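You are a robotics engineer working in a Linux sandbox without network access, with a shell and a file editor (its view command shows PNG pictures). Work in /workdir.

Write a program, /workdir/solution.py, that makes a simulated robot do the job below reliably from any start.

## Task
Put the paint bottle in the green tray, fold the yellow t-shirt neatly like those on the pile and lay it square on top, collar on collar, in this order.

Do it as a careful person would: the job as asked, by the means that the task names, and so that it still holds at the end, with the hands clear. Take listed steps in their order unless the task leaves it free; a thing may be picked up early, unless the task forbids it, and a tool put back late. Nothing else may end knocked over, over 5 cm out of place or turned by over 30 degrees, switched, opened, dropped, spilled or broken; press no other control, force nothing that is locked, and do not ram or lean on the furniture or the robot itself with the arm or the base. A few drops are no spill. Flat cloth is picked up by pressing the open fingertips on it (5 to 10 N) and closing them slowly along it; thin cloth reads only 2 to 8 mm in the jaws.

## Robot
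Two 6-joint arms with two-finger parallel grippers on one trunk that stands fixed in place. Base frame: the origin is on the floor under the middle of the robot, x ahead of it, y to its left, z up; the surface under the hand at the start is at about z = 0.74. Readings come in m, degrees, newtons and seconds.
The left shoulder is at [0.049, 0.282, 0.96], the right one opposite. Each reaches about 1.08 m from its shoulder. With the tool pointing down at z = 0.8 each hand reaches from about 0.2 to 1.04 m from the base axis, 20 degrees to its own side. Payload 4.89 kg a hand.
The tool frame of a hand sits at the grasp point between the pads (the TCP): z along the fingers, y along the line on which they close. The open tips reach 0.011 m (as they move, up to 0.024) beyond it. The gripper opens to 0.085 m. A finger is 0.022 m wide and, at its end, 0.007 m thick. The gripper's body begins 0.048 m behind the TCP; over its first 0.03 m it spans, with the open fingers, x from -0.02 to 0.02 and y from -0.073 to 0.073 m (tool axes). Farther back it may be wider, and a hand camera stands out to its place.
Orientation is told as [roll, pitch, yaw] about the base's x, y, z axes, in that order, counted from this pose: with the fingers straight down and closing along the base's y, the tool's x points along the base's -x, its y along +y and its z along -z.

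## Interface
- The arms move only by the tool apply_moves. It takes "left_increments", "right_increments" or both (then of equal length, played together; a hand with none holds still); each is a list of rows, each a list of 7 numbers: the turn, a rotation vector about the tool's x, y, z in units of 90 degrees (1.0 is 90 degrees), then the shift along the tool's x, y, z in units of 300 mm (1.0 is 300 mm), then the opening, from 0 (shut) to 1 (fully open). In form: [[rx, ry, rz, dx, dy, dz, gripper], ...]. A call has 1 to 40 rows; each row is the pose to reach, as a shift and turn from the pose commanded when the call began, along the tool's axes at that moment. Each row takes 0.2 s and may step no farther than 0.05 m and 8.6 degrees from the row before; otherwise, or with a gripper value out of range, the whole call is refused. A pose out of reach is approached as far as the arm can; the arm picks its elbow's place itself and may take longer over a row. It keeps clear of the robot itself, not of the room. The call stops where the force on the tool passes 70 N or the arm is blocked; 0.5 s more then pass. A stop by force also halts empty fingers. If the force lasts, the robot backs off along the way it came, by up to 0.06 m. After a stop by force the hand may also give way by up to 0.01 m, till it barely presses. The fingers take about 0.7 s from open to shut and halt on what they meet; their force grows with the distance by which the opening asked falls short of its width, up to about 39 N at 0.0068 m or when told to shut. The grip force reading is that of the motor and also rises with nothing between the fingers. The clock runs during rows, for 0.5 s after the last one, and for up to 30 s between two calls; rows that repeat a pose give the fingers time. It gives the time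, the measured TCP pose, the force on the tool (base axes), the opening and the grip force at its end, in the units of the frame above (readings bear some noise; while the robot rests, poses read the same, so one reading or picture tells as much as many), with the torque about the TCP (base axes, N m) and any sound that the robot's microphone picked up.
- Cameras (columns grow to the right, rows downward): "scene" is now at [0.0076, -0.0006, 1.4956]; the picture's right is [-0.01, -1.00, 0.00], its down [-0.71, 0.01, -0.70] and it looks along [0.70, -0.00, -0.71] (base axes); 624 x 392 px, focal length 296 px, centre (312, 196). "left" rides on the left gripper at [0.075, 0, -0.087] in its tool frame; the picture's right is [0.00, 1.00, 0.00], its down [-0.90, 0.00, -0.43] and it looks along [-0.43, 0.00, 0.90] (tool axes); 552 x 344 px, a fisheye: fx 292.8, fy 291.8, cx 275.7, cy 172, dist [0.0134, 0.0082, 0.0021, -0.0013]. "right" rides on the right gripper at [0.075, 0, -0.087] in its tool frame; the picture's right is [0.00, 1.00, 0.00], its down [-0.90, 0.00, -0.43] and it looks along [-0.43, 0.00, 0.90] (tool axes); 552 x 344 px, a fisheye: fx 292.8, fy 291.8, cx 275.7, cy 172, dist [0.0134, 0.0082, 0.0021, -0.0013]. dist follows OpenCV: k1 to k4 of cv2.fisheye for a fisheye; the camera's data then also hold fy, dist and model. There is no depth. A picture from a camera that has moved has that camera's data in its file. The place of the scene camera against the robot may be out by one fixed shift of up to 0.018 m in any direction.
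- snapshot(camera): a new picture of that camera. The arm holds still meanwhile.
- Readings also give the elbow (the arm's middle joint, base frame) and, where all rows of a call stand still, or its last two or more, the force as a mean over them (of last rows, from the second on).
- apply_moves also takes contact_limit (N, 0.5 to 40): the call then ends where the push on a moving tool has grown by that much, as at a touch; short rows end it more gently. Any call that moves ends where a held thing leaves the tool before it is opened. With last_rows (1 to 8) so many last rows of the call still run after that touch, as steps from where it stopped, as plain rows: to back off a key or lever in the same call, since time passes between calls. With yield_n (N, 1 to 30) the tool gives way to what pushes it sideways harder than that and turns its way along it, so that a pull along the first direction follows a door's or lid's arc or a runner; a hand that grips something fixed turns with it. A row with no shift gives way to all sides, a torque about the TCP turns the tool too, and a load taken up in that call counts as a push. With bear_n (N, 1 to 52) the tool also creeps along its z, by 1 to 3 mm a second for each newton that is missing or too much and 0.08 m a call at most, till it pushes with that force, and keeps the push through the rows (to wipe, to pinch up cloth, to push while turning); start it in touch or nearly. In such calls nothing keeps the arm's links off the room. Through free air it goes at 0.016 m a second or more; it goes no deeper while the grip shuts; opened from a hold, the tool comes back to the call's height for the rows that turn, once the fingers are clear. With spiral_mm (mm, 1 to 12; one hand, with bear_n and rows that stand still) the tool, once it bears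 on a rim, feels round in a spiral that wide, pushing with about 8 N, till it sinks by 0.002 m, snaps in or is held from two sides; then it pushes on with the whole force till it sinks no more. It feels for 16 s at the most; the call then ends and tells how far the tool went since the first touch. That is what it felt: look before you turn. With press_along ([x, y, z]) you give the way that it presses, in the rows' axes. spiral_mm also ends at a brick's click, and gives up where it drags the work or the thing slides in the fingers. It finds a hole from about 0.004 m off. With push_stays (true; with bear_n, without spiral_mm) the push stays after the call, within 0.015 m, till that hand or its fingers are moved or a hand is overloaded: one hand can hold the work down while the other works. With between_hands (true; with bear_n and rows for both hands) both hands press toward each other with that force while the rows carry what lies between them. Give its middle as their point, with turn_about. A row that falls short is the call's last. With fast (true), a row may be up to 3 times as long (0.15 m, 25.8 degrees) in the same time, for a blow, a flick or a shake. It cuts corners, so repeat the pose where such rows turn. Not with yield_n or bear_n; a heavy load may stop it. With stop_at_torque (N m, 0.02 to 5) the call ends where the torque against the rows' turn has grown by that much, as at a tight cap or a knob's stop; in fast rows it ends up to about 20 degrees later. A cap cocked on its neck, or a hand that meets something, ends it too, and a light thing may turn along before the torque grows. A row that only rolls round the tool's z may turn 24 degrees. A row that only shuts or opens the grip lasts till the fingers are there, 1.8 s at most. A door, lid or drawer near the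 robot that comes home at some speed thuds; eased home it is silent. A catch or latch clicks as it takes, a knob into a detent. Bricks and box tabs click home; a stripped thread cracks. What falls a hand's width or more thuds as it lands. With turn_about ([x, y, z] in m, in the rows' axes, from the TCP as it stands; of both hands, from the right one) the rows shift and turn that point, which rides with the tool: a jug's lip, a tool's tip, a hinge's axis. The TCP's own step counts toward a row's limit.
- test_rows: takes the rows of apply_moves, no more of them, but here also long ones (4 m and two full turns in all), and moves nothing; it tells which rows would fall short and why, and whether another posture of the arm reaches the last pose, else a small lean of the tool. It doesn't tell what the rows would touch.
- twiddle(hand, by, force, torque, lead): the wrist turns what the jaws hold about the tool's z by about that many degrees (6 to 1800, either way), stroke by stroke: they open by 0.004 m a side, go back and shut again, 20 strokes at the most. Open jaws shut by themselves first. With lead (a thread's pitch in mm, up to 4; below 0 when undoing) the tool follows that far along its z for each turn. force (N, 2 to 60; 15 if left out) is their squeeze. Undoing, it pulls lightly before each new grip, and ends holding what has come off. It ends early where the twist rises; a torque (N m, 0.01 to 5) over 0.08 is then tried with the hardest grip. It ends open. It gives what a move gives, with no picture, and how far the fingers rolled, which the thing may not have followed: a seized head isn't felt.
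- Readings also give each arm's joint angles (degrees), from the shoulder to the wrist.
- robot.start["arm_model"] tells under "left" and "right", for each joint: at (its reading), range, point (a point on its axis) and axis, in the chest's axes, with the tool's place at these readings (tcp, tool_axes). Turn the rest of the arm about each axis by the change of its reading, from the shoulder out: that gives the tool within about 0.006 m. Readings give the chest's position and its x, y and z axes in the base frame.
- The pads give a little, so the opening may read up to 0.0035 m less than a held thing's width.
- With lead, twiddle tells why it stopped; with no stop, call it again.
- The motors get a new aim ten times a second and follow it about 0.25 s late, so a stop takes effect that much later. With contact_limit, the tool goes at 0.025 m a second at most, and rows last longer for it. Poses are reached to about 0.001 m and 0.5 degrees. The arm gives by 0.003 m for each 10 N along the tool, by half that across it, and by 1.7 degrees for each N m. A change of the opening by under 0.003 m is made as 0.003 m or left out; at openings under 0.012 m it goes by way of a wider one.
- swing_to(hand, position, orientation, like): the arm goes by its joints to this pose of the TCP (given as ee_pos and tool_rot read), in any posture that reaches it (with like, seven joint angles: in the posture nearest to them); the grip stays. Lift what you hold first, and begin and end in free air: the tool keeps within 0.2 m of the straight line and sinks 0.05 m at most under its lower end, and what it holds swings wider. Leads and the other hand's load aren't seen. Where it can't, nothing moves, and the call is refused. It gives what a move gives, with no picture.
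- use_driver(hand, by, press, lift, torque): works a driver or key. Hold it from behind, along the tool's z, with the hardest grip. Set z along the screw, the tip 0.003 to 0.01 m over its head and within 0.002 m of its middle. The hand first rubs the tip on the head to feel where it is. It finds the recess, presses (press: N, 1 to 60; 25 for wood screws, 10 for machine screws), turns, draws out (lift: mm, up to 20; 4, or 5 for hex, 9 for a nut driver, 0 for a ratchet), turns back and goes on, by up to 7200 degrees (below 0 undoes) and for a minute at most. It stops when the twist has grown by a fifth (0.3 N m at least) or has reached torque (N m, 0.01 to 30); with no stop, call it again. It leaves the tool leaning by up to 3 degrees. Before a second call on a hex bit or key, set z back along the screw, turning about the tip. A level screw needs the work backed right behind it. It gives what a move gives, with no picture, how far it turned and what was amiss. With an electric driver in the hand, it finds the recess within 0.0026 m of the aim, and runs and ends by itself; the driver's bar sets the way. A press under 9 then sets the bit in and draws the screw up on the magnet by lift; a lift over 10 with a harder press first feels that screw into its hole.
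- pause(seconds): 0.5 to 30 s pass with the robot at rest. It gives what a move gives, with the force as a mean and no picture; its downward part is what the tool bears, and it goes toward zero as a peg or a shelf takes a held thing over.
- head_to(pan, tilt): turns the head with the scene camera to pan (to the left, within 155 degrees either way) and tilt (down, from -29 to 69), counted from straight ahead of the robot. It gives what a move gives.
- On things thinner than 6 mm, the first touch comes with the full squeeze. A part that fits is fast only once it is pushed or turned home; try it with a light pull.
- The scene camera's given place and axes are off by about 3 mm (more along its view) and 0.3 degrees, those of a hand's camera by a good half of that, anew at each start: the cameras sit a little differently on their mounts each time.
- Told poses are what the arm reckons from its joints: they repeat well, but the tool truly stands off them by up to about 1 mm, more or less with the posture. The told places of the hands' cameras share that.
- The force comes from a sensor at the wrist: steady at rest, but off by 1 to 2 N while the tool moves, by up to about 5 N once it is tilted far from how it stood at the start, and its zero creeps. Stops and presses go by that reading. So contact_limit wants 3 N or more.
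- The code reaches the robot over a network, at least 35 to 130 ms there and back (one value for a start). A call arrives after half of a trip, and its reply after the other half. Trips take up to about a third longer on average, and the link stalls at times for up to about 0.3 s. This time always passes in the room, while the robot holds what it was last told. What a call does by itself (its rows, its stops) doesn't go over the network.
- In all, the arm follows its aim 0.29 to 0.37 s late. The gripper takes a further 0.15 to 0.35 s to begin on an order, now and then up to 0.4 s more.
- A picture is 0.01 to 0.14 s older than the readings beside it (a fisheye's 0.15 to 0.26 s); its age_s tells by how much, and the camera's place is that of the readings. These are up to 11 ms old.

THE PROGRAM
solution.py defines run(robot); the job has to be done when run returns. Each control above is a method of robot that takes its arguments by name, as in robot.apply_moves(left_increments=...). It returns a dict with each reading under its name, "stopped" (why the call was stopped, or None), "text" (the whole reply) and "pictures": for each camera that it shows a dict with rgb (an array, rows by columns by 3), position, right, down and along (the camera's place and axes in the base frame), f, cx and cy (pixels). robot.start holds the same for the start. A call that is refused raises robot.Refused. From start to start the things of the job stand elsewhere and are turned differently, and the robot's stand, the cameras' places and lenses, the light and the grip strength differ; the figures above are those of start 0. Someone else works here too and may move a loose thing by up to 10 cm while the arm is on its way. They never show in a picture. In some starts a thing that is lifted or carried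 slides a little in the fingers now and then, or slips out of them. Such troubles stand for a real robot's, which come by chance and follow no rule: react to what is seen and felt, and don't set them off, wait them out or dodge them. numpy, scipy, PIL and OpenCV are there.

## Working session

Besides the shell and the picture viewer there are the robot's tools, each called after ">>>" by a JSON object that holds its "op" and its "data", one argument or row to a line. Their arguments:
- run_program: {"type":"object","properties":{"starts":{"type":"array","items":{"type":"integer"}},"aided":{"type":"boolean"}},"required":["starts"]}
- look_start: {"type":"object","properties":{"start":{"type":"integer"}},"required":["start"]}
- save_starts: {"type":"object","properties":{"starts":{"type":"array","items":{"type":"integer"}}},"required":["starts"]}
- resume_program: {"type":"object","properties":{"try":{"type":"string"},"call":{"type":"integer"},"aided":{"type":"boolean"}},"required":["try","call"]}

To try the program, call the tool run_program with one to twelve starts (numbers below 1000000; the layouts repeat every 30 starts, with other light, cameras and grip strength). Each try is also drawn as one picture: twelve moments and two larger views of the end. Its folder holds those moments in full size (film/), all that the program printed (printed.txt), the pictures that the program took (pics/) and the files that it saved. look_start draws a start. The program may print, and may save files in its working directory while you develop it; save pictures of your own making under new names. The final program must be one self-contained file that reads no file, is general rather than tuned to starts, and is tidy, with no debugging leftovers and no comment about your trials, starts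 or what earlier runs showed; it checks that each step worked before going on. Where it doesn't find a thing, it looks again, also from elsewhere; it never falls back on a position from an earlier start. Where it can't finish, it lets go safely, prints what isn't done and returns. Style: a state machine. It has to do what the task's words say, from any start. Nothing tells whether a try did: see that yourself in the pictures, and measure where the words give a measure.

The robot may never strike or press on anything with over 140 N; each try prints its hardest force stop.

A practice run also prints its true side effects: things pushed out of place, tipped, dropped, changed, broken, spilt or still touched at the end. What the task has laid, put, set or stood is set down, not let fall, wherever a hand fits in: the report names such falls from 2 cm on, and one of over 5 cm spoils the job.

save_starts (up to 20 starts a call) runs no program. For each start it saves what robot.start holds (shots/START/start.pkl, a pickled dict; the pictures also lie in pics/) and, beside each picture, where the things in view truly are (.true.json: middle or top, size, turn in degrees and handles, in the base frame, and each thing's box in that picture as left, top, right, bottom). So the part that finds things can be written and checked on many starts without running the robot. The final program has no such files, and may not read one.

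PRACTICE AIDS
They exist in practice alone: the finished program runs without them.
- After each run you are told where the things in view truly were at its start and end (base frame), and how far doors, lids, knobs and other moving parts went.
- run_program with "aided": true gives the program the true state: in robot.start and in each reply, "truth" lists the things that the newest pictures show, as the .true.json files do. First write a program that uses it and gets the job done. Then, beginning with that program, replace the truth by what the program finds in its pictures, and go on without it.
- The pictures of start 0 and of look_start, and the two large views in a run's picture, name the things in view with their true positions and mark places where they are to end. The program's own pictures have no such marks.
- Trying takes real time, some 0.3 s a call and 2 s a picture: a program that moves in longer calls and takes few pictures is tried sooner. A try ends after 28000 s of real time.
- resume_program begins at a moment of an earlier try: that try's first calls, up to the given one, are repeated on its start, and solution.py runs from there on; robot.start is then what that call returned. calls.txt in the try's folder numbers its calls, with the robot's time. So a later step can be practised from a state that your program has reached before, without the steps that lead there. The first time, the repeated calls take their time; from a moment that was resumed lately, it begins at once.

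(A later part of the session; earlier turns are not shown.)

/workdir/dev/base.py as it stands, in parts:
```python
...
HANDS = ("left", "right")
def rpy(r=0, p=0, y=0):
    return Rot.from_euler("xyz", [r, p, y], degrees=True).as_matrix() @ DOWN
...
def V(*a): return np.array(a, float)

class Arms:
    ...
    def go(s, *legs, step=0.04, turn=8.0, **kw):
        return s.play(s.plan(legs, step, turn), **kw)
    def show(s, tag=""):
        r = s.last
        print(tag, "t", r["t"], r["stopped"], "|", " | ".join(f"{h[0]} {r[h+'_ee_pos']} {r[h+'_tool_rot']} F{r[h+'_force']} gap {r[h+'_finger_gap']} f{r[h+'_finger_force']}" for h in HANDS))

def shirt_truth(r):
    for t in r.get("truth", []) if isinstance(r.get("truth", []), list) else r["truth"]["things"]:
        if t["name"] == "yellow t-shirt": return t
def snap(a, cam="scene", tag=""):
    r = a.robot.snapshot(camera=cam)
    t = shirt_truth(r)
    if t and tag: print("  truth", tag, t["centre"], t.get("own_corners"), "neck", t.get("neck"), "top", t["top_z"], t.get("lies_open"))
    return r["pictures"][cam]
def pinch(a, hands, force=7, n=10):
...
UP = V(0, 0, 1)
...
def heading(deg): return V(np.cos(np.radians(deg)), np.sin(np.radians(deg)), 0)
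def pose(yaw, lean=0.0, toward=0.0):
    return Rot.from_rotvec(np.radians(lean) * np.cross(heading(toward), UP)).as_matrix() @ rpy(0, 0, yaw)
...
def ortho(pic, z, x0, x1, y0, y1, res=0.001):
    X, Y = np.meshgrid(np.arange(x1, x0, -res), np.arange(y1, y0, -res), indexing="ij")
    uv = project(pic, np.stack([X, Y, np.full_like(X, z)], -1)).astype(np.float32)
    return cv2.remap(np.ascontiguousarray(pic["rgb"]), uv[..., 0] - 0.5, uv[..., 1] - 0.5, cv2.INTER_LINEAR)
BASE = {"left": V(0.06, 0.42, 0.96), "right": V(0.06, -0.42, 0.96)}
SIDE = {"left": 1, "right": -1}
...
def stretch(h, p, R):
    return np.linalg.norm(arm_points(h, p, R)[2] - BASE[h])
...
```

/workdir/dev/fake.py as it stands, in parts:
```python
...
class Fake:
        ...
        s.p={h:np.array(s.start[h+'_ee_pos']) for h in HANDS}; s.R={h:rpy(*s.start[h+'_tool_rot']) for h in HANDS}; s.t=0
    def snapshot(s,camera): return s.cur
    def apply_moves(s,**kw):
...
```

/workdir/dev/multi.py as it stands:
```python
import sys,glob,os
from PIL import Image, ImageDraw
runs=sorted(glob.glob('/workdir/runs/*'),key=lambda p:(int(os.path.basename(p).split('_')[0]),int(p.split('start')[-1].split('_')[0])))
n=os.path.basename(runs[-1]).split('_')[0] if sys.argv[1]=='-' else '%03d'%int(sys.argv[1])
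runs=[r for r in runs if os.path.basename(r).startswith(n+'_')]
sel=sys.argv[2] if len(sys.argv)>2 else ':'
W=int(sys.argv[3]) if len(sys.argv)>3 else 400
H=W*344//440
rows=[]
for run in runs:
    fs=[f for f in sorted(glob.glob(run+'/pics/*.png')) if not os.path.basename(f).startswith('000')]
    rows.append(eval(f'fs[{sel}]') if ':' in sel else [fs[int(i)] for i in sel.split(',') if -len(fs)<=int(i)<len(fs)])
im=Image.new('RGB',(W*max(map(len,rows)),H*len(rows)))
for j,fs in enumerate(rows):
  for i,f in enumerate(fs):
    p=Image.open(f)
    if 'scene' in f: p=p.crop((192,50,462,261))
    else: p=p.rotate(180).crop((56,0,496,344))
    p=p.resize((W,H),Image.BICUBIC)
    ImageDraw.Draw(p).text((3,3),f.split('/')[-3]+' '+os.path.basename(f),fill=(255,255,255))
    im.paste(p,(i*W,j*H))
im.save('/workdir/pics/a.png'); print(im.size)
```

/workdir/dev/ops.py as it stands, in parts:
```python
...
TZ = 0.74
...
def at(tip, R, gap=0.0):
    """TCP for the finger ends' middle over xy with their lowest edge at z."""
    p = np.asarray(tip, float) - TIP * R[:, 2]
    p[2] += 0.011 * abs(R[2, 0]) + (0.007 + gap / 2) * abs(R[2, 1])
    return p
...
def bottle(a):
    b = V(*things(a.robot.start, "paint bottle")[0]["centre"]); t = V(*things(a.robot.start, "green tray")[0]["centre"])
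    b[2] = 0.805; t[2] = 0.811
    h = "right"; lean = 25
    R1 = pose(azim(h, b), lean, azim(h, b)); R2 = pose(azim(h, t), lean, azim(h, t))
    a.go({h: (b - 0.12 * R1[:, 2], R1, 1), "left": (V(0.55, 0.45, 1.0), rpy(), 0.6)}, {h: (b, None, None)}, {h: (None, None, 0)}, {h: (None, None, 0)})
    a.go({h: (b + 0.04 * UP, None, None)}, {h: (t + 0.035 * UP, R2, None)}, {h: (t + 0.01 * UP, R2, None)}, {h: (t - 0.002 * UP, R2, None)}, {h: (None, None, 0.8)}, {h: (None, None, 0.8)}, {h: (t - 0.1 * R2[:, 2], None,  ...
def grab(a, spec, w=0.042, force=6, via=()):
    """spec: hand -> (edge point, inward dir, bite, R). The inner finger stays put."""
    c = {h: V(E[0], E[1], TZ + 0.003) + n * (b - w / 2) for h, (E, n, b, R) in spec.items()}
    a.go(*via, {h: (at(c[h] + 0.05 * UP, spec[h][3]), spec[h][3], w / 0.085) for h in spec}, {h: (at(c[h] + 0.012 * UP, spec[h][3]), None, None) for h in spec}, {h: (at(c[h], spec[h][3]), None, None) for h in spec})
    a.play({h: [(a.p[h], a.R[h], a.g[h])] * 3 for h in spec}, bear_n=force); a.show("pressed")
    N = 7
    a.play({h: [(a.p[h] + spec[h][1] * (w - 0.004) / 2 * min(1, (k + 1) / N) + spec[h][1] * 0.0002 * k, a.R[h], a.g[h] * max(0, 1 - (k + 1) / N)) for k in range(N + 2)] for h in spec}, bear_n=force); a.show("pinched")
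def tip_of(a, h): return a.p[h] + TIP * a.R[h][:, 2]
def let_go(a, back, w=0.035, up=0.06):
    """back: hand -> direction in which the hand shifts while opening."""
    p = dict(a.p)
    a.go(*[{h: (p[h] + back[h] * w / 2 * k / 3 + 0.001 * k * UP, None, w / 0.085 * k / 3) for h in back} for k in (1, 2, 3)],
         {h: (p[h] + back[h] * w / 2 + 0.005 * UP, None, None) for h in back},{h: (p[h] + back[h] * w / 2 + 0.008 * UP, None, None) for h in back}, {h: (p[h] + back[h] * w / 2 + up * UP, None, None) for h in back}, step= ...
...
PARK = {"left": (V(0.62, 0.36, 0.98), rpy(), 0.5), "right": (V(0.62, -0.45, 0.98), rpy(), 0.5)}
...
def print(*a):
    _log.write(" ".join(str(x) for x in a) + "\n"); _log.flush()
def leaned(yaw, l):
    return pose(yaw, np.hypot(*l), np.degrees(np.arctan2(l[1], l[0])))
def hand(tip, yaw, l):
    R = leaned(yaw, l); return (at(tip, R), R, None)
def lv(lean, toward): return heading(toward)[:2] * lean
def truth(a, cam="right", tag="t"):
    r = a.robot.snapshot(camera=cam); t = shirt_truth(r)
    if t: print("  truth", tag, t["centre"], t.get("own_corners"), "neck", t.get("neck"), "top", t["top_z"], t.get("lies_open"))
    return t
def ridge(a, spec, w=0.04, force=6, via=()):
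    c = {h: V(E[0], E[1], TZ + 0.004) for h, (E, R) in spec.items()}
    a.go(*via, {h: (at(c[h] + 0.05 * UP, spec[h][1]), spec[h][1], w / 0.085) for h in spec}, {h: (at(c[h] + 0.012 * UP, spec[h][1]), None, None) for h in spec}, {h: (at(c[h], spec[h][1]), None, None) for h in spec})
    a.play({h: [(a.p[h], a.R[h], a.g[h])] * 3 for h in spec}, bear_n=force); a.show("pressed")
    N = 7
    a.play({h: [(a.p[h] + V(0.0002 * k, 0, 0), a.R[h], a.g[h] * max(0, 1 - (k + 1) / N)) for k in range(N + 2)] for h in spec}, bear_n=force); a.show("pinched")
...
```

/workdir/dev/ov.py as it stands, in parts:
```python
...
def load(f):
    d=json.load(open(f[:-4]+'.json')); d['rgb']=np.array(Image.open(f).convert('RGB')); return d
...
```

```bash
cd /workdir; python3 dev/multi.py 9 : 260; ls runs/009_start34/pics; cat runs/009_start34/calls.txt; cat runs/009_start34/log.txt | cut -c1-330
```

```text
(2340, 609)
000_left.json
000_left.png
000_right.json
000_right.png
000_scene.json
000_scene.png
011_left.json
011_left.png
016_right.json
016_right.png
023_scene.json
023_scene.png
029_right.json
029_right.png
035_scene.json
035_scene.png
036_right.json
036_right.png
038_scene.json
038_scene.png
043_right.json
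043_right.png
1 4.5 s apply_moves
2 10.3 s apply_moves
3 17.0 s apply_moves
4 18.4 s apply_moves
5 26.9 s apply_moves
6 32.9 s apply_moves
7 33.0 s snapshot
8 37.3 s apply_moves
9 39.7 s apply_moves
10 44.0 s apply_moves
11 44.1 s snapshot
12 48.2 s apply_moves
13 49.6 s apply_moves
14 58.5 s apply_moves
15 61.9 s apply_moves
16 62.0 s snapshot
17 65.5 s apply_moves
18 67.9 s apply_moves
19 74.0 s apply_moves
20 74.1 s snapshot
21 77.7 s apply_moves
22 79.0 s apply_moves
23 82.3 s apply_moves
24 85.6 s apply_moves
25 85.7 s snapshot
26 85.8 s snapshot
27 89.9 s apply_moves
28 90.0 s snapshot
29 93.6 s apply_moves
30 95.9 s apply_moves
31 99.1 s apply_moves
32 99.2 s snapshot
bottle t 10.3 None | l [0.55, 0.45, 1.0003] [0.1, 0.1, -0.1] F[-0.1, 0.2, 0.4] gap 0.0508 f0.1 | r [0.7333, 0.1723, 0.9016] [-0.1, -25.1, 41.4] F[-0.3, -0.2, 0.6] gap 0.0685 f0.0
{'left': array([8., 0.]), 'right': array([10.,  0.])}
pressed t 18.4 None | l [0.6818, -0.1526, 0.7657] [0.1, -7.9, 0.1] F[-1.9, 1.4, 5.5] gap 0.0403 f0.7 | r [0.9788, -0.1528, 0.7664] [-0.1, -10.2, 0.0] F[-1.1, 0.3, 4.8] gap 0.0409 f0.0
pinched t 26.9 None | l [0.6834, -0.1532, 0.7671] [-0.2, -7.8, 0.1] F[-1.0, -0.8, 5.3] gap 0.0047 f6.7 | r [0.9802, -0.1526, 0.7679] [0.2, -10.2, -0.1] F[-2.5, 0.1, 5.9] gap 0.0047 f3.8
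apex t 32.9 None | l [0.6626, -0.0264, 0.8993] [-22.1, -21.0, 3.9] F[0.1, 1.1, -1.1] gap 0.0043 f5.8 | r [0.9588, -0.0378, 0.8989] [8.3, -28.7, -2.1] F[-1.0, -0.5, 0.9] gap 0.0037 f29.7
  truth apex [0.837, -0.06, 0.806] [[0.659, -0.126, 0.742], [0.657, -0.053, 0.847], [0.927, -0.061, 0.768], [0.919, -0.192, 0.745]] neck [0.996, -0.037, 0.82] top 0.895 0.41
laid t 37.3 None | l [0.6631, -0.1699, 0.7761] [-22.0, -21.0, 3.9] F[-0.1, 1.5, -0.2] gap 0.0043 f5.5 | r [0.9583, -0.1825, 0.7767] [8.3, -28.7, -2.2] F[-0.9, -0.6, 2.3] gap 0.0037 f29.6
  truth strip [0.836, -0.142, 0.748] [[0.659, -0.126, 0.741], [0.659, -0.193, 0.742], [0.924, -0.102, 0.746], [0.918, -0.192, 0.741]] neck [0.995, -0.139, 0.742] top 0.765 0.54
real 235.5090970993042
pressed t 49.6 None | l [0.8223, -0.0723, 0.7679] [0.2, -21.7, -90.0] F[-1.3, 1.6, 5.4] gap 0.0391 f0.3 | r [0.8221, -0.2057, 0.7689] [0.2, -21.9, 90.1] F[-1.5, 0.0, 5.0] gap 0.0409 f0.2
pinched t 58.5 None | l [0.8233, -0.072, 0.769] [0.2, -22.0, -89.9] F[-2.2, 1.0, 5.7] gap 0.0043 f29.5 | r [0.8239, -0.2064, 0.7703] [-0.1, -21.6, 90.2] F[-1.7, -0.4, 6.7] gap 0.0059 f10.9
hang t 61.9 None | l [0.8527, -0.0735, 0.9434] [23.0, -21.3, -94.5] F[-2.6, 0.8, -1.3] gap 0.004 f29.8 | r [0.854, -0.2071, 0.9444] [-22.9, -21.6, 94.1] F[-1.2, -1.0, 1.4] gap 0.0043 f30.0
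  truth hang [0.868, -0.14, 0.851] [[0.856, -0.111, 0.767], [0.844, -0.191, 0.769], [0.871, -0.148, 0.792], [0.863, -0.136, 0.787]] neck [0.894, -0.136, 0.761] top 0.937 0.15
laid t 65.5 None | l [0.6786, -0.0723, 0.7781] [23.1, -21.3, -94.5] F[-0.2, 1.6, 0.0] gap 0.004 f29.9 | r [0.6782, -0.2061, 0.7796] [-23.0, -21.6, 94.1] F[-0.5, -0.7, 1.5] gap 0.004 f29.6
  truth packet [0.756, -0.139, 0.754] [[0.823, -0.106, 0.749], [0.804, -0.203, 0.747], [0.819, -0.154, 0.753], [0.816, -0.136, 0.749]] neck [0.847, -0.135, 0.742] top 0.772 0.33
real 549.6555378437042
pressed t 79.0 None | l [0.6215, 0.3596, 0.9782] [0.2, -0.1, -0.1] F[-0.6, 0.3, 0.0] gap 0.0431 f0.1 | r [0.6785, -0.1343, 0.7651] [-0.2, 0.0, 89.8] F[-0.7, -0.2, 4.9] gap 0.0508 f0.9
pinched t 82.3 None | l [0.6215, 0.3596, 0.9783] [0.2, -0.1, -0.1] F[-0.7, 0.0, 0.3] gap 0.0431 f0.1 | r [0.7017, -0.1338, 0.7685] [0.1, -0.2, 89.7] F[-1.4, 0.0, 5.7] gap 0.0037 f28.9
  truth hang [0.704, -0.129, 0.909] [[0.708, -0.13, 0.841], [0.674, -0.145, 0.819], [0.733, -0.152, 0.835], [0.713, -0.132, 0.854]] neck [0.73, -0.126, 0.826] top 1.002 0.13
over t 89.9 None | l [0.6217, 0.3596, 0.9782] [0.2, -0.1, -0.1] F[-0.6, 0.2, 0.2] gap 0.0431 f0.1 | r [0.9035, -0.4831, 1.001] [-30.1, 0.1, 88.3] F[-0.5, 0.0, 0.7] gap 0.0037 f29.0
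  truth over [0.916, -0.477, 0.904] [[0.918, -0.479, 0.836], [0.883, -0.493, 0.814], [0.943, -0.498, 0.828], [0.922, -0.48, 0.849]] neck [0.939, -0.472, 0.822] top 0.997 0.13
laid t 93.6 None | l [0.6217, 0.3596, 0.9782] [0.2, -0.1, -0.1] F[-0.3, 0.6, 0.3] gap 0.0431 f0.0 | r [0.7276, -0.4781, 0.8133] [-34.8, 0.0, 88.3] F[0.3, -0.3, 1.4] gap 0.0037 f29.0
  truth end [0.802, -0.478, 0.794] [[0.869, -0.466, 0.802], [0.865, -0.492, 0.783], [0.879, -0.516, 0.792], [0.861, -0.473, 0.804]] neck [0.886, -0.477, 0.789] top 0.82 0.3
real 724.9493937492371
```

View /workdir/pics/a.png

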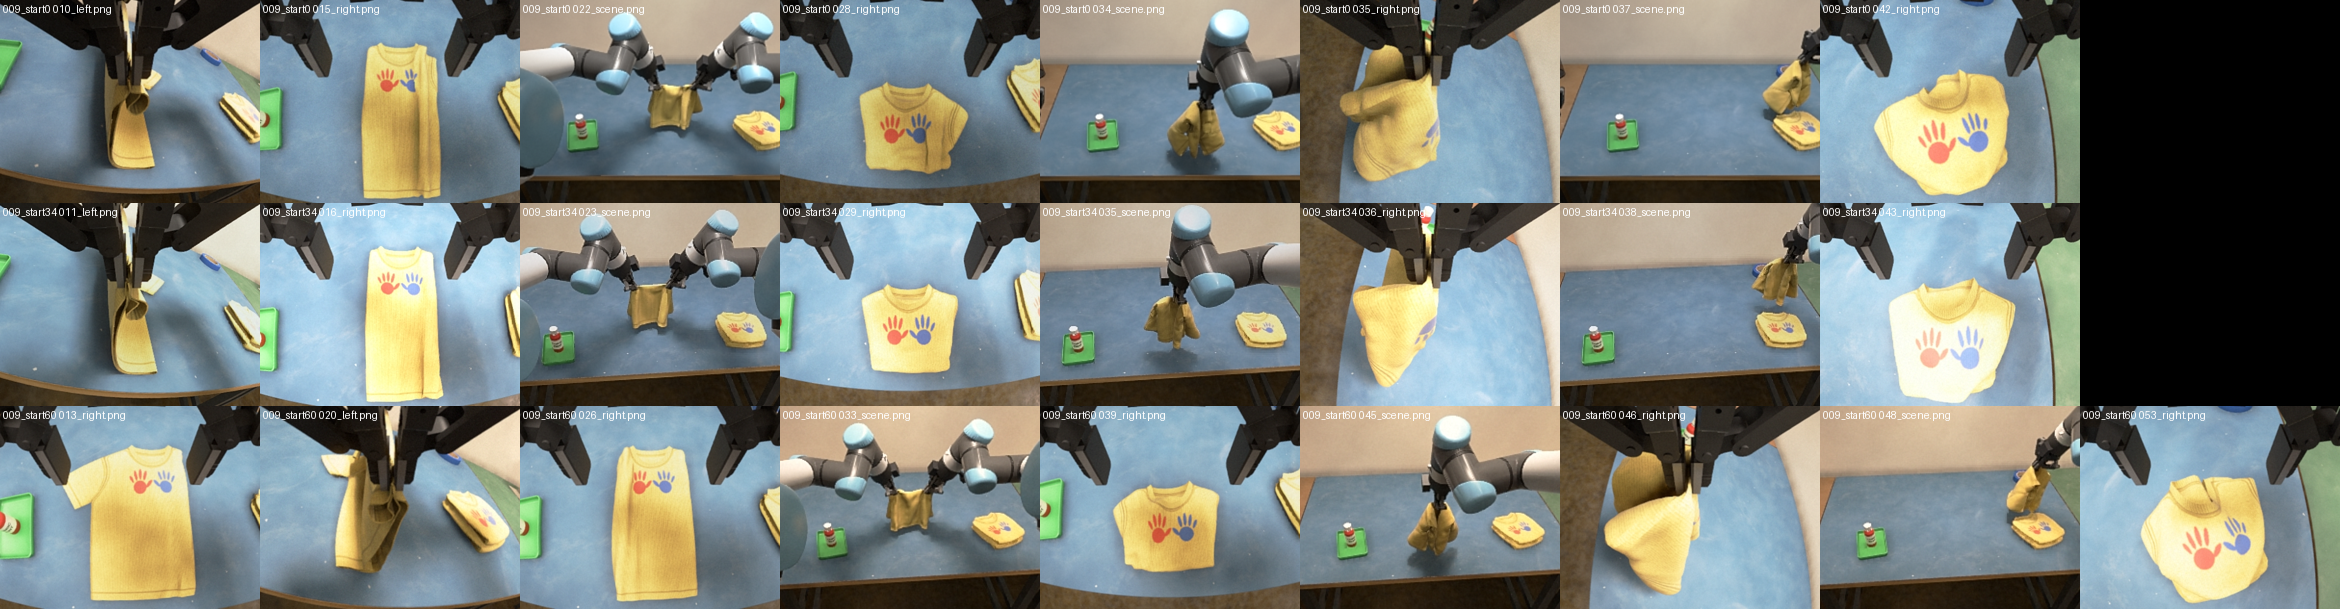

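View /workdir/start0/pics/000_scene.png

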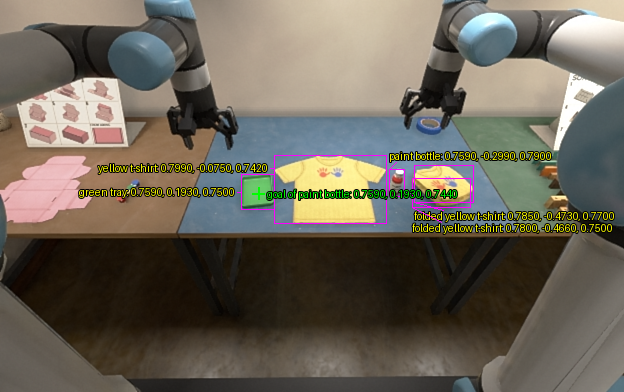

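```bash
cd /workdir; cat > dev/lay.py <<'E'
import sys,json
sys.path.insert(0,'/workdir/dev')
from base import *
def layout(n):
    tr={}
    for c in ('scene','left','right'):
        for t in json.load(open(f'/workdir/shots/{n%30}/pics/000_{c}.true.json'))['things']: tr[(t['name'],round(t.get('centre',[0,0,0])[2],2))]=t
    g=lambda s:sorted([t for t in tr.values() if t['name']==s],key=lambda t:-t['centre'][2])
    return dict(shirt=g('yellow t-shirt')[0],pile=g('folded yellow t-shirt'),tray=g('green tray'),bottle=g('paint bottle'),all=tr)
if __name__=='__main__':
  for n in range(30):
    L=layout(n); s=L['shirt']; x0=s['own_corners'][0][0]; yc=s['centre'][1]
    if not L['pile']: print(n,x0,yc,'no pile'); continue
    P=L['pile'][0]; C=V(*P['centre']); psi=P['yaw']+90 if 'yaw' in P else None
    if psi is None: print(P); break
    psi=(psi+180)%360-180
    d=heading(psi); l=heading(psi+90)
    f=lambda a,b,h='left':np.hypot(*(C+a*d+b*l-BASE[h])[:2])
    print(n,'x0 %.3f yc %.3f'%(x0,yc),'pile %.3f %.3f psi %4.0f'%(C[0],C[1],psi),'| L: nearleft %.3f midleft %.3f farleft %.3f'%(f(-.089,.08),f(0,.08),f(.089,.08)),'| R: far %.3f'%f(.089,0,'right'),'| edge gap %.3f'%(C[0]-x0+.034),'tray',L['tray'][0]['centre'][:2] if L['tray'] else None)
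E
python3 dev/lay.py; which gcc cc g++ clang; nproc; python3 -c "import numba" ; python3 -c "import mujoco"
```

```text
0 x0 0.616 yc -0.075 pile 0.785 -0.473 psi   22 | L: nearleft 1.049 midleft 1.074 farleft 1.105 | R: far 0.808 | edge gap 0.203 tray [0.759, 0.193]
1 x0 0.616 yc -0.075 pile 0.722 -0.497 psi   -4 | L: nearleft 1.013 midleft 1.071 farleft 1.133 | R: far 0.755 | edge gap 0.140 tray [0.71, 0.182]
2 x0 0.666 yc -0.075 pile 0.779 -0.481 psi    2 | L: nearleft 1.036 midleft 1.090 farleft 1.148 | R: far 0.810 | edge gap 0.147 tray [0.799, 0.205]
3 x0 0.667 yc -0.025 pile 0.824 -0.451 psi   -3 | L: nearleft 1.039 midleft 1.103 farleft 1.170 | R: far 0.854 | edge gap 0.191 tray [0.759, 0.196]
4 x0 0.666 yc -0.075 pile 0.808 -0.480 psi   -2 | L: nearleft 1.051 midleft 1.112 farleft 1.176 | R: far 0.839 | edge gap 0.176 tray [0.765, 0.2]
5 0.716 -0.075 no pile
6 x0 0.667 yc -0.025 pile 0.815 -0.416 psi  -10 | L: nearleft 1.007 midleft 1.079 farleft 1.154 | R: far 0.843 | edge gap 0.182 tray [0.751, 0.177]
7 x0 0.617 yc 0.025 pile 0.725 -0.348 psi    6 | L: nearleft 0.900 midleft 0.951 farleft 1.008 | R: far 0.758 | edge gap 0.142 tray [0.684, 0.273]
8 x0 0.667 yc 0.025 pile 0.833 -0.370 psi   20 | L: nearleft 0.997 midleft 1.033 farleft 1.075 | R: far 0.860 | edge gap 0.200 tray [0.753, 0.281]
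9 x0 0.667 yc 0.025 pile 0.814 -0.375 psi  -10 | L: nearleft 0.977 midleft 1.050 farleft 1.126 | R: far 0.842 | edge gap 0.181 tray [0.726, 0.25]
10 x0 0.666 yc -0.125 pile 0.857 -0.515 psi  -23 | L: nearleft 1.114 midleft 1.195 farleft 1.277 | R: far 0.888 | edge gap 0.225 tray [0.739, 0.147]
11 x0 0.617 yc 0.025 pile 0.737 -0.387 psi   -2 | L: nearleft 0.934 midleft 0.995 farleft 1.060 | R: far 0.767 | edge gap 0.154 tray [0.706, 0.276]
12 x0 0.616 yc -0.075 pile 0.767 -0.446 psi  -32 | L: nearleft 1.009 midleft 1.095 farleft 1.181 | R: far 0.786 | edge gap 0.185 tray [0.707, 0.142]
13 x0 0.667 yc -0.025 pile 0.890 -0.357 psi   19 | L: nearleft 1.025 midleft 1.067 farleft 1.114 | R: far 0.919 | edge gap 0.257 tray [0.746, 0.192]
14 x0 0.666 yc -0.075 pile 0.851 -0.471 psi   22 | L: nearleft 1.088 midleft 1.116 farleft 1.151 | R: far 0.874 | edge gap 0.219 tray [0.737, 0.165]
15 x0 0.616 yc -0.125 pile 0.750 -0.482 psi  -30 | L: nearleft 1.024 midleft 1.107 farleft 1.192 | R: far 0.774 | edge gap 0.168 tray [0.672, 0.115]
16 x0 0.667 yc 0.025 pile 0.865 -0.351 psi    8 | L: nearleft 0.997 midleft 1.053 farleft 1.113 | R: far 0.897 | edge gap 0.232 tray [0.878, 0.316]
17 x0 0.617 yc -0.025 pile 0.736 -0.447 psi  -11 | L: nearleft 0.980 midleft 1.049 farleft 1.120 | R: far 0.765 | edge gap 0.153 tray [0.744, 0.256]
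18 x0 0.716 yc -0.075 pile 0.844 -0.450 psi  -19 | L: nearleft 1.055 midleft 1.135 farleft 1.216 | R: far 0.870 | edge gap 0.162 tray [0.861, 0.215]
19 x0 0.617 yc 0.075 pile 0.758 -0.310 psi   -6 | L: nearleft 0.890 midleft 0.960 farleft 1.033 | R: far 0.793 | edge gap 0.175 tray [0.688, 0.299]
20 x0 0.666 yc -0.075 pile 0.824 -0.490 psi  -22 | L: nearleft 1.072 midleft 1.153 farleft 1.234 | R: far 0.853 | edge gap 0.192 tray [0.798, 0.201]
21 x0 0.666 yc -0.125 pile 0.824 -0.549 psi   27 | L: nearleft 1.140 midleft 1.156 farleft 1.177 | R: far 0.848 | edge gap 0.192 tray [0.779, 0.145]
22 x0 0.616 yc -0.025 pile 0.767 -0.438 psi   17 | L: nearleft 1.005 midleft 1.038 farleft 1.078 | R: far 0.792 | edge gap 0.185 tray [0.718, 0.262]
23 x0 0.666 yc -0.075 pile 0.862 -0.437 psi  -15 | L: nearleft 1.056 midleft 1.133 farleft 1.212 | R: far 0.889 | edge gap 0.230 tray [0.749, 0.186]
24 0.616 -0.125 no pile
25 x0 0.616 yc 0.025 pile 0.788 -0.341 psi   -4 | L: nearleft 0.933 midleft 1.001 farleft 1.072 | R: far 0.820 | edge gap 0.206 tray [0.705, 0.28]
26 x0 0.617 yc -0.025 pile 0.761 -0.448 psi   -6 | L: nearleft 0.996 midleft 1.061 farleft 1.128 | R: far 0.790 | edge gap 0.178 tray [0.683, 0.19]
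27 x0 0.666 yc -0.125 pile 0.894 -0.488 psi   -4 | L: nearleft 1.113 midleft 1.179 farleft 1.248 | R: far 0.926 | edge gap 0.262 tray [0.744, 0.088]
28 x0 0.616 yc -0.075 pile 0.819 -0.440 psi   24 | L: nearleft 1.046 midleft 1.071 farleft 1.103 | R: far 0.840 | edge gap 0.237 tray [0.734, 0.217]
29 x0 0.666 yc -0.125 pile 0.803 -0.526 psi  -36 | L: nearleft 1.097 midleft 1.184 farleft 1.271 | R: far 0.830 | edge gap 0.171 tray [0.76, 0.129]
2which: no gcc in (/usr/local/sbin:/usr/local/bin:/usr/sbin:/usr/bin:/sbin:/bin)
which: no cc in (/usr/local/sbin:/usr/local/bin:/usr/sbin:/usr/bin:/sbin:/bin)
which: no g++ in (/usr/local/sbin:/usr/local/bin:/usr/sbin:/usr/bin:/sbin:/bin)
which: no clang in (/usr/local/sbin:/usr/local/bin:/usr/sbin:/usr/bin:/sbin:/bin)
Traceback (most recent call last):
  File "<string>", line 1, in <module>
    import numba
ModuleNotFoundError: No module named 'numba'
```

```bash
cd /workdir; python3 - <<'E'
import sys
sys.path.insert(0,'dev')
from PIL import Image
fs=['runs/009_start34/pics/023_scene.png','runs/009_start34/pics/035_scene.png','runs/009_start34/pics/038_scene.png']
bx=[(280,100,400,200),(280,100,400,200),(370,70,490,170)]
im=Image.new('RGB',(1800,500+344*1))
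for i,(f,b) in enumerate(zip(fs,bx)): im.paste(Image.open(f).crop(b).resize((600,500),Image.BICUBIC),(600*i,0))
for i,f in enumerate(['029_right','036_right','043_right']): im.paste(Image.open(f'runs/009_start34/pics/{f}.png').rotate(180),(600*i,500))
im.save('pics/a.png')
E
```

```text
(no output)
```

View /workdir/pics/a.png

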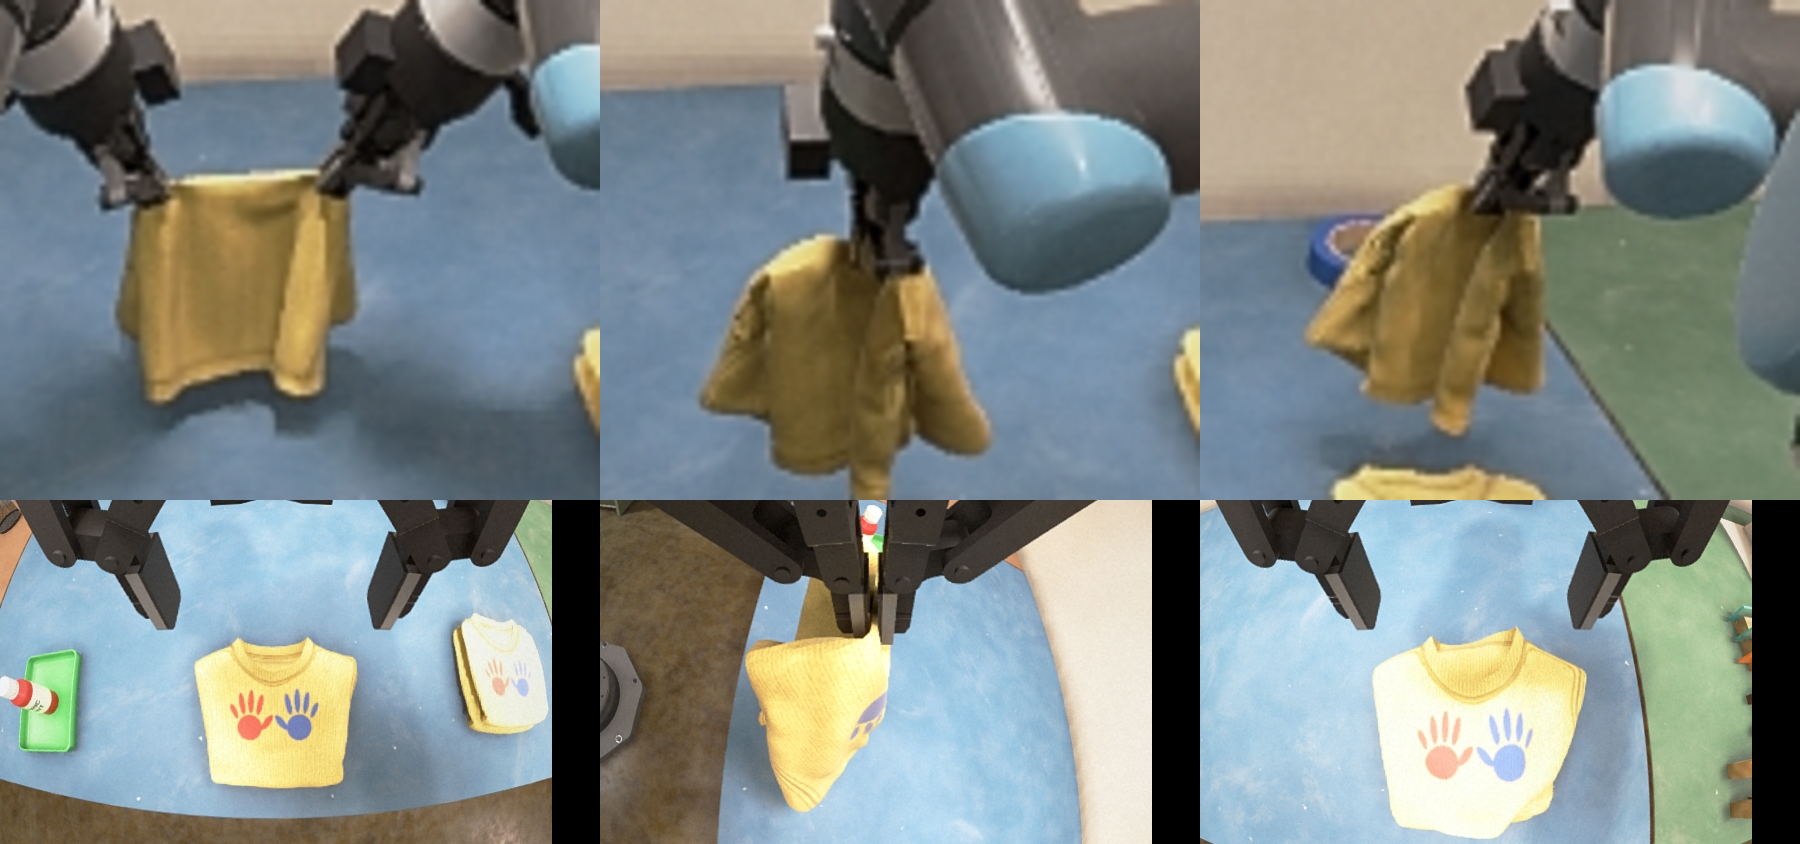

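```bash
cd /workdir
cat > dev/p7.py <<'E'
def lean_for(h, tip, yaw, toward, lo=0):
    for l in range(lo, 50, 2):
        R = pose(yaw, l, toward)
        if stretch(h, at(tip, R), R) < 0.808: break
    return l
F = 0.078
def strip(a, x0, yc, y2, drag=0.04, extra=0.0, dx=-0.02):
    L2 = {"left": lv(30, -45), "right": lv(30, 15)}
    E = {"left": V(x0 + 0.018, yc - F, TZ), "right": V(x0 + 0.316, yc - F, TZ)}
    lr = lean_for("right", E["right"], 0, 0, 8); ln = {"left": lv(max(lr - 6, lean_for("left", E["left"], 0, 0, 8)), 0), "right": lv(lr, 0)}
    via = [{"right": hand(E["right"] + 0.1 * UP, 0, ln["right"] + lv(4, 0))}, {"left": hand(E["left"] + V(-0.03, 0.03, 0.1), 0, ln["left"] + lv(5, 0))}]
    ridge(a, {h: (E[h], leaned(0, ln[h])) for h in HANDS}, via=via)
    X = {h: tip_of(a, h)[0] for h in HANDS}
    both = lambda y, z, f=1, dx=0: {h: hand(V(X[h] + dx, y, TZ + z), 0, ln[h] + (L2[h] - ln[h]) * f) for h in HANDS}
    yL = y2 + F; yt = yL - 0.137 - drag
    a.go(both(yc - F + 0.01, 0.06, 0.4), both(yc - F + 0.03, 0.15), both(yt, 0.27, 1, dx), both(yt - 0.005, 0.29, 1, dx), both(yt + 0.01, 0.268, 1, dx), both(yL + 0.012, 0.135, 1, dx), step=0.025)
    a.go(*[both(yL - (0.132 + extra) * np.sin(t), 0.012 + 0.12 * np.cos(t), 1, dx) for t in np.radians(np.arange(10, 91, 10))], step=0.02); a.show("laid")
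    let_go(a, {h: V(0, -1, 0) for h in HANDS}, w=0.045)
def outline(pic, z, b):
    im = ortho(pic, z, *b).astype(float) + 1
    m = (im[..., 0] > 1.12 * im[..., 2]) & (im[..., 1] > 1.1 * im[..., 2]) & (im[..., 0] > 0.85 * im[..., 1]) & (im[..., 1] > 90)
    m = cv2.morphologyEx(m.astype(np.uint8), cv2.MORPH_OPEN, np.ones((5, 5)))
    c = max(cv2.findContours(m, cv2.RETR_EXTERNAL, cv2.CHAIN_APPROX_NONE)[0], key=cv2.contourArea)[:, 0]
    return np.stack([b[1] - c[:, 1] * 0.001, b[3] - c[:, 0] * 0.001], 1)
def view(a, x, y, tag, z=0.747, half=0.14):
    a.go({"left": (a.p["left"] + V(-0.05, 0.05, 0.06), None, None), "right": (a.p["right"] + V(-0.02, -0.02, 0.06), None, None)}, {"left": PARK["left"]}, {"right": (V(x, y, 1.0), rpy(0, 8, 0), 1)}, step=0.048)
    r = a.robot.snapshot(camera="right")
    if "right" not in r["pictures"]: return None
    o = outline(r["pictures"]["right"], z, (x - 0.2, x + 0.26, y - half, y + half))
    print(tag, "x", o[:, 0].min().round(3), o[:, 0].max().round(3), "y", o[:, 1].min().round(3), o[:, 1].max().round(3))
    return o
def edges(o, x):
    s = o[abs(o[:, 0] - x) < 0.006, 1]; return s.max(), s.min()
def run(robot):
    a = Arms(robot); var = int(os.getcwd().split("start")[-1]) // 30 % 5
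    t0 = time.time()
    tr = shirt_truth(robot.start); x0 = tr["own_corners"][0][0]; yc = tr["centre"][1]
    bottle(a)
    y2 = yc + 0.03
    strip(a, x0, yc, y2, extra=(0.006, 0.012)[var % 2])
    o = view(a, x0 + 0.14, y2, "strip"); print("real", time.time() - t0)
    if o is None: o = np.array([[x, y2 + s * 0.078] for x in np.arange(x0 - 0.02, x0 + 0.336, 0.001) for s in (-1, 1)])
    top = o[:, 0].max() - 0.02; yl, yr = edges(o, top - 0.03); ym = (yl + yr) / 2; print("top", top, yl, yr)
    ang = (45, 45, 45, 70, 45)[var]; bite = (0.03, 0.03, 0.038, 0.028, 0.03)[var]
    corner = {"left": V(top, yl, 0), "right": V(top, yr, 0)}
    Y = {h: SIDE[h] * (ang - 90) for h in HANDS}
    inward = {h: -heading(SIDE[h] * ang) for h in HANDS}
    if ang > 60:
        for h in HANDS: corner[h] = corner[h] + V(-0.012, 0, 0)
    ln = {h: lv(lean_for(h, corner[h] + bite * inward[h] + V(0, 0, TZ), Y[h], Y[h], 26), Y[h]) for h in HANDS}; print(ln)
    grab(a, {h: (corner[h], inward[h], bite, leaned(Y[h], ln[h])) for h in HANDS}, w=0.046, via=[{h: hand(corner[h] + V(-0.04, SIDE[h] * 0.03, 0.86), Y[h], ln[h]) for h in HANDS}])
    T = {h: tip_of(a, h) for h in HANDS}; L = np.mean([T[h][0] for h in HANDS]) - (top - 0.336); half = (T["left"][1] - T["right"][1]) / 2 + 0.002; print("L", L, half)
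    Xf = x0 + 0.02; y3 = yc - 0.08; up = L - 0.172
    def two(x, z, y=y3): return {h: hand(V(x, y + SIDE[h] * half, TZ + z), Y[h], ln[h]) for h in HANDS}
    xs = T["left"][0]; drag = (0.03, 0.05, 0.03, 0.03, 0.015)[var]
    a.go(two(xs - 0.005, 0.06, ym), two(xs - 0.05, 0.2, ym), two(Xf + 0.18 + drag, L + 0.01, ym), two(Xf + 0.17 + drag, L + 0.025), step=0.025); a.show("hang"); snap(a, "scene"); snap(a, "left")
    a.go(two(Xf + 0.155 + drag, L - 0.005), two(Xf - 0.012, up), step=0.025); snap(a, "left")
    a.go(*[two(Xf + (up + 0.004) * np.sin(t), 0.02 + (up - 0.022) * np.cos(t)) for t in np.radians(np.arange(10, 91, 10))], step=0.02); a.show("laid")
    let_go(a, {h: -inward[h] for h in HANDS}, w=0.04)
    o = view(a, Xf + 0.1, y3, "packet", z=0.752); print("real", time.time() - t0)
    if o is None: o = np.array([[x, y3 + s * 0.08] for x in np.arange(Xf, Xf + 0.18, 0.001) for s in (-1, 1)])
    xm = (o[:, 0].min() + o[:, 0].max()) / 2 - 0.005; yl, yr = edges(o, xm)
    C = V(0.808, -0.48, 0.78); psi = -2; d = heading(psi); l = heading(psi + 90)
    grab(a, {"right": (V(xm, yr, 0), V(0, 1, 0), 0.026, pose(0))}, w=0.05)
    T = tip_of(a, "right"); H = (0.07, 0.09, 0.11, 0.09, 0.13)[var]
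    def one(p, z, yaw, lean): return {"right": hand(V(p[0], p[1], TZ + z), yaw, lv(lean, yaw + 90))}
    G = C - 0.005 * d; tilt = (0, 0, 0, 25, 0)[var]
    a.go(one(T, 0.02, 0, 0), one(T + V(0.02, -0.03, 0), 0.04, 10, 0), one(G + 0.15 * l, H, psi, tilt), one(G + 0.09 * l, H, psi, tilt), step=0.02); snap(a, "scene"); snap(a, "right")
    a.go(one(G + 0.02 * l, H, psi, tilt), one(G - 0.025 * l, 0.07, psi, tilt), one(G - 0.058 * l, 0.055, psi, 0), step=0.02); a.show("on"); snap(a, "scene")
    let_go(a, {"right": -l}, w=0.04)
    a.go({"right": (C + V(0.02, 0, 0.2), rpy(0, 5, 0), 1)}); truth(a, "right", "end")
    print("real", time.time() - t0)
E
cat dev/base.py dev/ops.py dev/p7.py > solution.py; python3 dev/fake.py 94 124 154 184 214; python3 - <<'E'
import sys; sys.path.insert(0,'/workdir/dev')
import pickle; print(pickle.load(open('/workdir/shots/4/start.pkl','rb'))['pictures'].keys())
E
```

```text
start 94
  call 10 line [236, 142, 61, 34] clear (-0.047, 13) stretch {'left': (0.667, 13), 'right': (0.788, 0)}
  call 11 line [236, 143, 34] clear (-0.047, 0) stretch {'left': (0.666, 2), 'right': (0.611, 2)}
  call 12 line [236, 145, 34] clear (-0.065, 8) stretch {'left': (0.672, 8), 'right': (0.613, 8)}
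  call 13 line [241, 61, 34] clear (-0.063, 0) stretch {'left': (0.86, 21), 'right': (0.761, 16)}
  call 14 line [242, 61, 34] clear (-0.061, 0) stretch {'left': (0.849, 0), 'right': (0.712, 0)}
  call 15 line [243, 61, 34] clear (-0.061, 0) stretch {'left': (0.756, 17), 'right': (0.599, 17)}
  call 16 line [244, 150, 61, 34] clear (-0.049, 0) stretch {'left': (0.753, 0), 'right': (0.603, 7)}
  call 17 line [245, 211, 61, 34] clear (-0.025, 0) stretch {'left': (0.719, 0), 'right': (0.754, 17)}
  t 74.80000000000042
start 124
  call 10 line [236, 142, 61, 34] clear (-0.02, 13) stretch {'left': (0.674, 13), 'right': (0.789, 0)}
  call 11 line [236, 143, 34] clear (-0.02, 0) stretch {'left': (0.673, 2), 'right': (0.624, 2)}
  call 12 line [236, 145, 34] clear (-0.049, 6) stretch {'left': (0.672, 1), 'right': (0.623, 0)}
  call 13 line [241, 61, 34] clear (-0.05, 1) stretch {'left': (0.843, 21), 'right': (0.755, 16)}
  call 14 line [242, 61, 34] clear (-0.048, 0) stretch {'left': (0.832, 0), 'right': (0.712, 0)}
  call 15 line [243, 61, 34] clear (-0.048, 0) stretch {'left': (0.748, 17), 'right': (0.608, 17)}
  call 16 line [244, 150, 61, 34] clear (-0.039, 0) stretch {'left': (0.754, 7), 'right': (0.622, 7)}
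  call 17 line [245, 211, 61, 34] clear (0.017, 0) stretch {'left': (0.722, 0), 'right': (0.754, 19)}
  t 74.80000000000042
start 154
  call 10 line [236, 142, 61, 34] clear (-0.02, 13) stretch {'left': (0.674, 13), 'right': (0.789, 0)}
  call 11 line [236, 143, 34] clear (-0.02, 0) stretch {'left': (0.673, 2), 'right': (0.624, 2)}
  call 12 line [236, 145, 34] clear (-0.049, 6) stretch {'left': (0.672, 1), 'right': (0.623, 0)}
  call 13 line [241, 61, 34] clear (-0.05, 1) stretch {'left': (0.855, 21), 'right': (0.768, 16)}
  call 14 line [242, 61, 34] clear (-0.048, 0) stretch {'left': (0.844, 0), 'right': (0.725, 0)}
  call 15 line [243, 61, 34] clear (-0.048, 0) stretch {'left': (0.748, 17), 'right': (0.608, 17)}
  call 16 line [244, 150, 61, 34] clear (-0.039, 0) stretch {'left': (0.754, 7), 'right': (0.622, 7)}
  call 17 line [245, 211, 61, 34] clear (0.017, 0) stretch {'left': (0.722, 0), 'right': (0.754, 19)}
  t 74.60000000000042
start 184
  call 10 line [236, 142, 61, 34] clear (-0.02, 13) stretch {'left': (0.674, 13), 'right': (0.789, 0)}
  call 11 line [236, 143, 34] clear (-0.02, 0) stretch {'left': (0.673, 2), 'right': (0.624, 2)}
  call 12 line [236, 145, 34] clear (-0.049, 6) stretch {'left': (0.672, 1), 'right': (0.623, 0)}
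  call 13 line [241, 61, 34] clear (-0.05, 1) stretch {'left': (0.871, 22), 'right': (0.785, 17)}
  call 14 line [242, 61, 34] clear (-0.048, 0) stretch {'left': (0.859, 0), 'right': (0.743, 0)}
  call 15 line [243, 61, 34] clear (-0.048, 0) stretch {'left': (0.748, 17), 'right': (0.608, 17)}
  call 16 line [244, 150, 61, 34] clear (-0.039, 0) stretch {'left': (0.754, 7), 'right': (0.622, 7)}
  call 17 line [245, 211, 61, 34] clear (0.017, 0) stretch {'left': (0.722, 0), 'right': (0.754, 19)}
  t 74.80000000000042
start 214
  call 10 line [236, 142, 61, 34] clear (-0.032, 13) stretch {'left': (0.672, 13), 'right': (0.789, 0)}
  call 11 line [236, 143, 34] clear (-0.032, 0) stretch {'left': (0.671, 2), 'right': (0.621, 2)}
  call 12 line [236, 145, 34] clear (-0.049, 3) stretch {'left': (0.67, 1), 'right': (0.619, 0)}
  call 13 line [241, 61, 34] clear (-0.05, 0) stretch {'left': (0.856, 21), 'right': (0.767, 16)}
  call 14 line [242, 61, 34] clear (-0.05, 0) stretch {'left': (0.845, 0), 'right': (0.724, 0)}
  call 15 line [243, 61, 34] clear (-0.05, 0) stretch {'left': (0.747, 17), 'right': (0.604, 17)}
  call 16 line [244, 150, 61, 34] clear (-0.05, 0) stretch {'left': (0.753, 7), 'right': (0.618, 7)}
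  call 17 line [245, 211, 61, 34] clear (0.006, 0) stretch {'left': (0.721, 0), 'right': (0.754, 19)}
  t 75.00000000000043
dict_keys(['scene', 'right', 'left'])
```

```bash
cd /workdir; sed -i 's/def snapshot(s,camera): return s.cur/def snapshot(s,camera): return dict(s.cur,pictures={}) if s.n else s.cur/' dev/fake.py
sed -i 's/    return r\["pictures"\]\[cam\]/    return r["pictures"].get(cam)/' dev/base.py
python3 - <<'E'
s=open('/workdir/dev/p7.py').read()
s=s.replace('''def two(x, z, y=y3): return {h: hand(V(x, y + SIDE[h] * half, TZ + z), Y[h], ln[h]) for h in HANDS}''','''def two(x, z, y=y3): return {h: hand(V(x, y + SIDE[h] * half, TZ + z), Y[h], ln[h] + lv(16, Y[h]) * min(1, z / L)) for h in HANDS}''')
s=s.replace("y3 = yc - 0.08","y3 = yc - 0.04")
open('/workdir/dev/p7.py','w').write(s)
E
cat dev/base.py dev/ops.py dev/p7.py > solution.py; python3 dev/fake.py 94 124 154 184 214; cat /tmp/fake_start94/log.txt | cut -c1-200
```

```text
start 94
  call 12 line [236, 145, 34] clear (0.015, 7) stretch {'left': (0.774, 8), 'right': (0.739, 5)}
  call 13 line [241, 61, 34] clear (0.017, 0) stretch {'left': (0.768, 0), 'right': (0.733, 0)}
  call 14 line [242, 61, 34] clear (0.026, 11) stretch {'left': (0.731, 0), 'right': (0.639, 0)}
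  call 15 line [243, 61, 34] clear (0.02, 17) stretch {'left': (0.692, 17), 'right': (0.589, 17)}
  call 16 line [244, 150, 61, 34] clear (0.033, 0) stretch {'left': (0.69, 0), 'right': (0.593, 7)}
  t 72.60000000000039
start 124
  t 72.8000000000004
start 154
  t 72.60000000000039
start 184
  t 72.60000000000039
start 214
  t 72.8000000000004
bottle t 8.2 None | l [0.55, 0.45, 1.0] [0.0, 0.0, -0.0] F[0.0, 0.0, 0.0] gap 0.0851 f0.0 | r [0.7333, 0.1721, 0.9016] [-0.0, -25.0, 41.33] F[0.0, 0.0, 0.0] gap 0.0851 f0.1
pressed t 15.8 None | l [0.6807, -0.153, 0.7693] [-0.0, -8.0, -0.0] F[0.0, 0.0, 0.0] gap 0.0851 f0.0 | r [0.9778, -0.153, 0.7695] [0.0, -10.0, -0.0] F[0.0, 0.0, 0.0] gap 0.0851 f0.1
pinched t 18.1 None | l [0.6823, -0.153, 0.7693] [-0.0, -8.0, -0.0] F[0.0, 0.0, 0.0] gap 0.0851 f0.0 | r [0.9794, -0.153, 0.7695] [0.0, -10.0, -0.0] F[0.0, 0.0, 0.0] gap 0.0851 f0.1
laid t 27.5 None | l [0.6571, -0.1025, 0.7791] [-22.21, -20.7, 4.11] F[0.0, 0.0, 0.0] gap 0.0851 f0.0 | r [0.952, -0.1141, 0.779] [8.5, -28.88, -2.19] F[0.0, 0.0, 0.0] gap 0.0851 f0.1
real 0.1381080150604248
top 0.9810000000000003 0.033 -0.123
{'left': array([24.43200814, -8.89252373]), 'right': array([24.43200814,  8.89252373])}
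pressed t 38.3 None | l [0.9574, 0.0319, 0.7694] [0.0, -26.0, -20.0] F[0.0, 0.0, 0.0] gap 0.0851 f0.0 | r [0.9574, -0.1219, 0.7694] [0.0, -26.0, 20.0] F[0.0, 0.0, 0.0] gap 0.0851 f0.1
pinched t 40.6 None | l [0.9496, 0.0107, 0.7694] [0.0, -26.0, -20.0] F[0.0, 0.0, 0.0] gap 0.0851 f0.0 | r [0.9497, -0.1007, 0.7694] [0.0, -26.0, 20.0] F[0.0, 0.0, 0.0] gap 0.0851 f0.1
L 0.31453641916327546 0.05410163770108869
hang t 44.5 None | l [0.8709, -0.0554, 1.1047] [0.0, -42.0, -20.0] F[0.0, 0.0, 0.0] gap 0.0851 f0.0 | r [0.8709, -0.1746, 1.1048] [0.0, -42.0, 20.0] F[0.0, 0.0, 0.0] gap 0.0851 f0.1
laid t 51.7 None | l [0.8223, -0.0572, 0.7864] [0.0, -27.02, -20.0] F[0.0, 0.0, 0.0] gap 0.0851 f0.0 | r [0.8223, -0.1728, 0.7864] [-0.0, -27.02, 20.0] F[0.0, 0.0, 0.0] gap 0.0851 f0.1
real 0.2369554042816162
pressed t 60.7 None | l [0.62, 0.36, 0.98] [0.0, 0.0, -0.0] F[0.0, 0.0, 0.0] gap 0.0851 f0.0 | r [0.771, -0.194, 0.767] [0.0, -0.0, 0.0] F[0.0, 0.0, 0.0] gap 0.0851 f0.1
pinched t 63.0 None | l [0.62, 0.36, 0.98] [0.0, 0.0, -0.0] F[0.0, 0.0, 0.0] gap 0.0851 f0.0 | r [0.771, -0.1694, 0.767] [0.0, -0.0, 0.0] F[0.0, 0.0, 0.0] gap 0.0851 f0.1
on t 69.2 None | l [0.62, 0.36, 0.98] [0.0, 0.0, -0.0] F[0.0, 0.0, 0.0] gap 0.0851 f0.0 | r [0.801, -0.5378, 0.819] [0.0, -0.0, -2.0] F[0.0, 0.0, 0.0] gap 0.0851 f0.1
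  truth end [0.849, -0.075, 0.742] [[0.666, 0.06, 0.742], [0.667, -0.209, 0.745], [0.936, -0.284, 0.743], [0.936, 0.134, 0.743]] neck [1.01, -0.075, 0.742] top 0.748 1.0
real 0.2835521697998047
```

```bash
cd /workdir; sed -i 's/ang = (45, 45, 45, 70, 45)/ang = (45, 45, 45, 61, 30)/' dev/p7.py; cat dev/base.py dev/ops.py dev/p7.py > solution.py; python3 dev/fake.py 94 124 154 184 214
```

```text
start 94
  call 12 line [236, 145, 34] clear (0.034, 8) stretch {'left': (0.77, 2), 'right': (0.739, 0)}
  call 13 line [241, 61, 34] clear (0.037, 0) stretch {'left': (0.763, 0), 'right': (0.73, 0)}
  t 72.60000000000039
start 124
  t 72.8000000000004
start 154
  t 72.60000000000039
start 184
  t 72.60000000000039
start 214
  t 72.8000000000004
```

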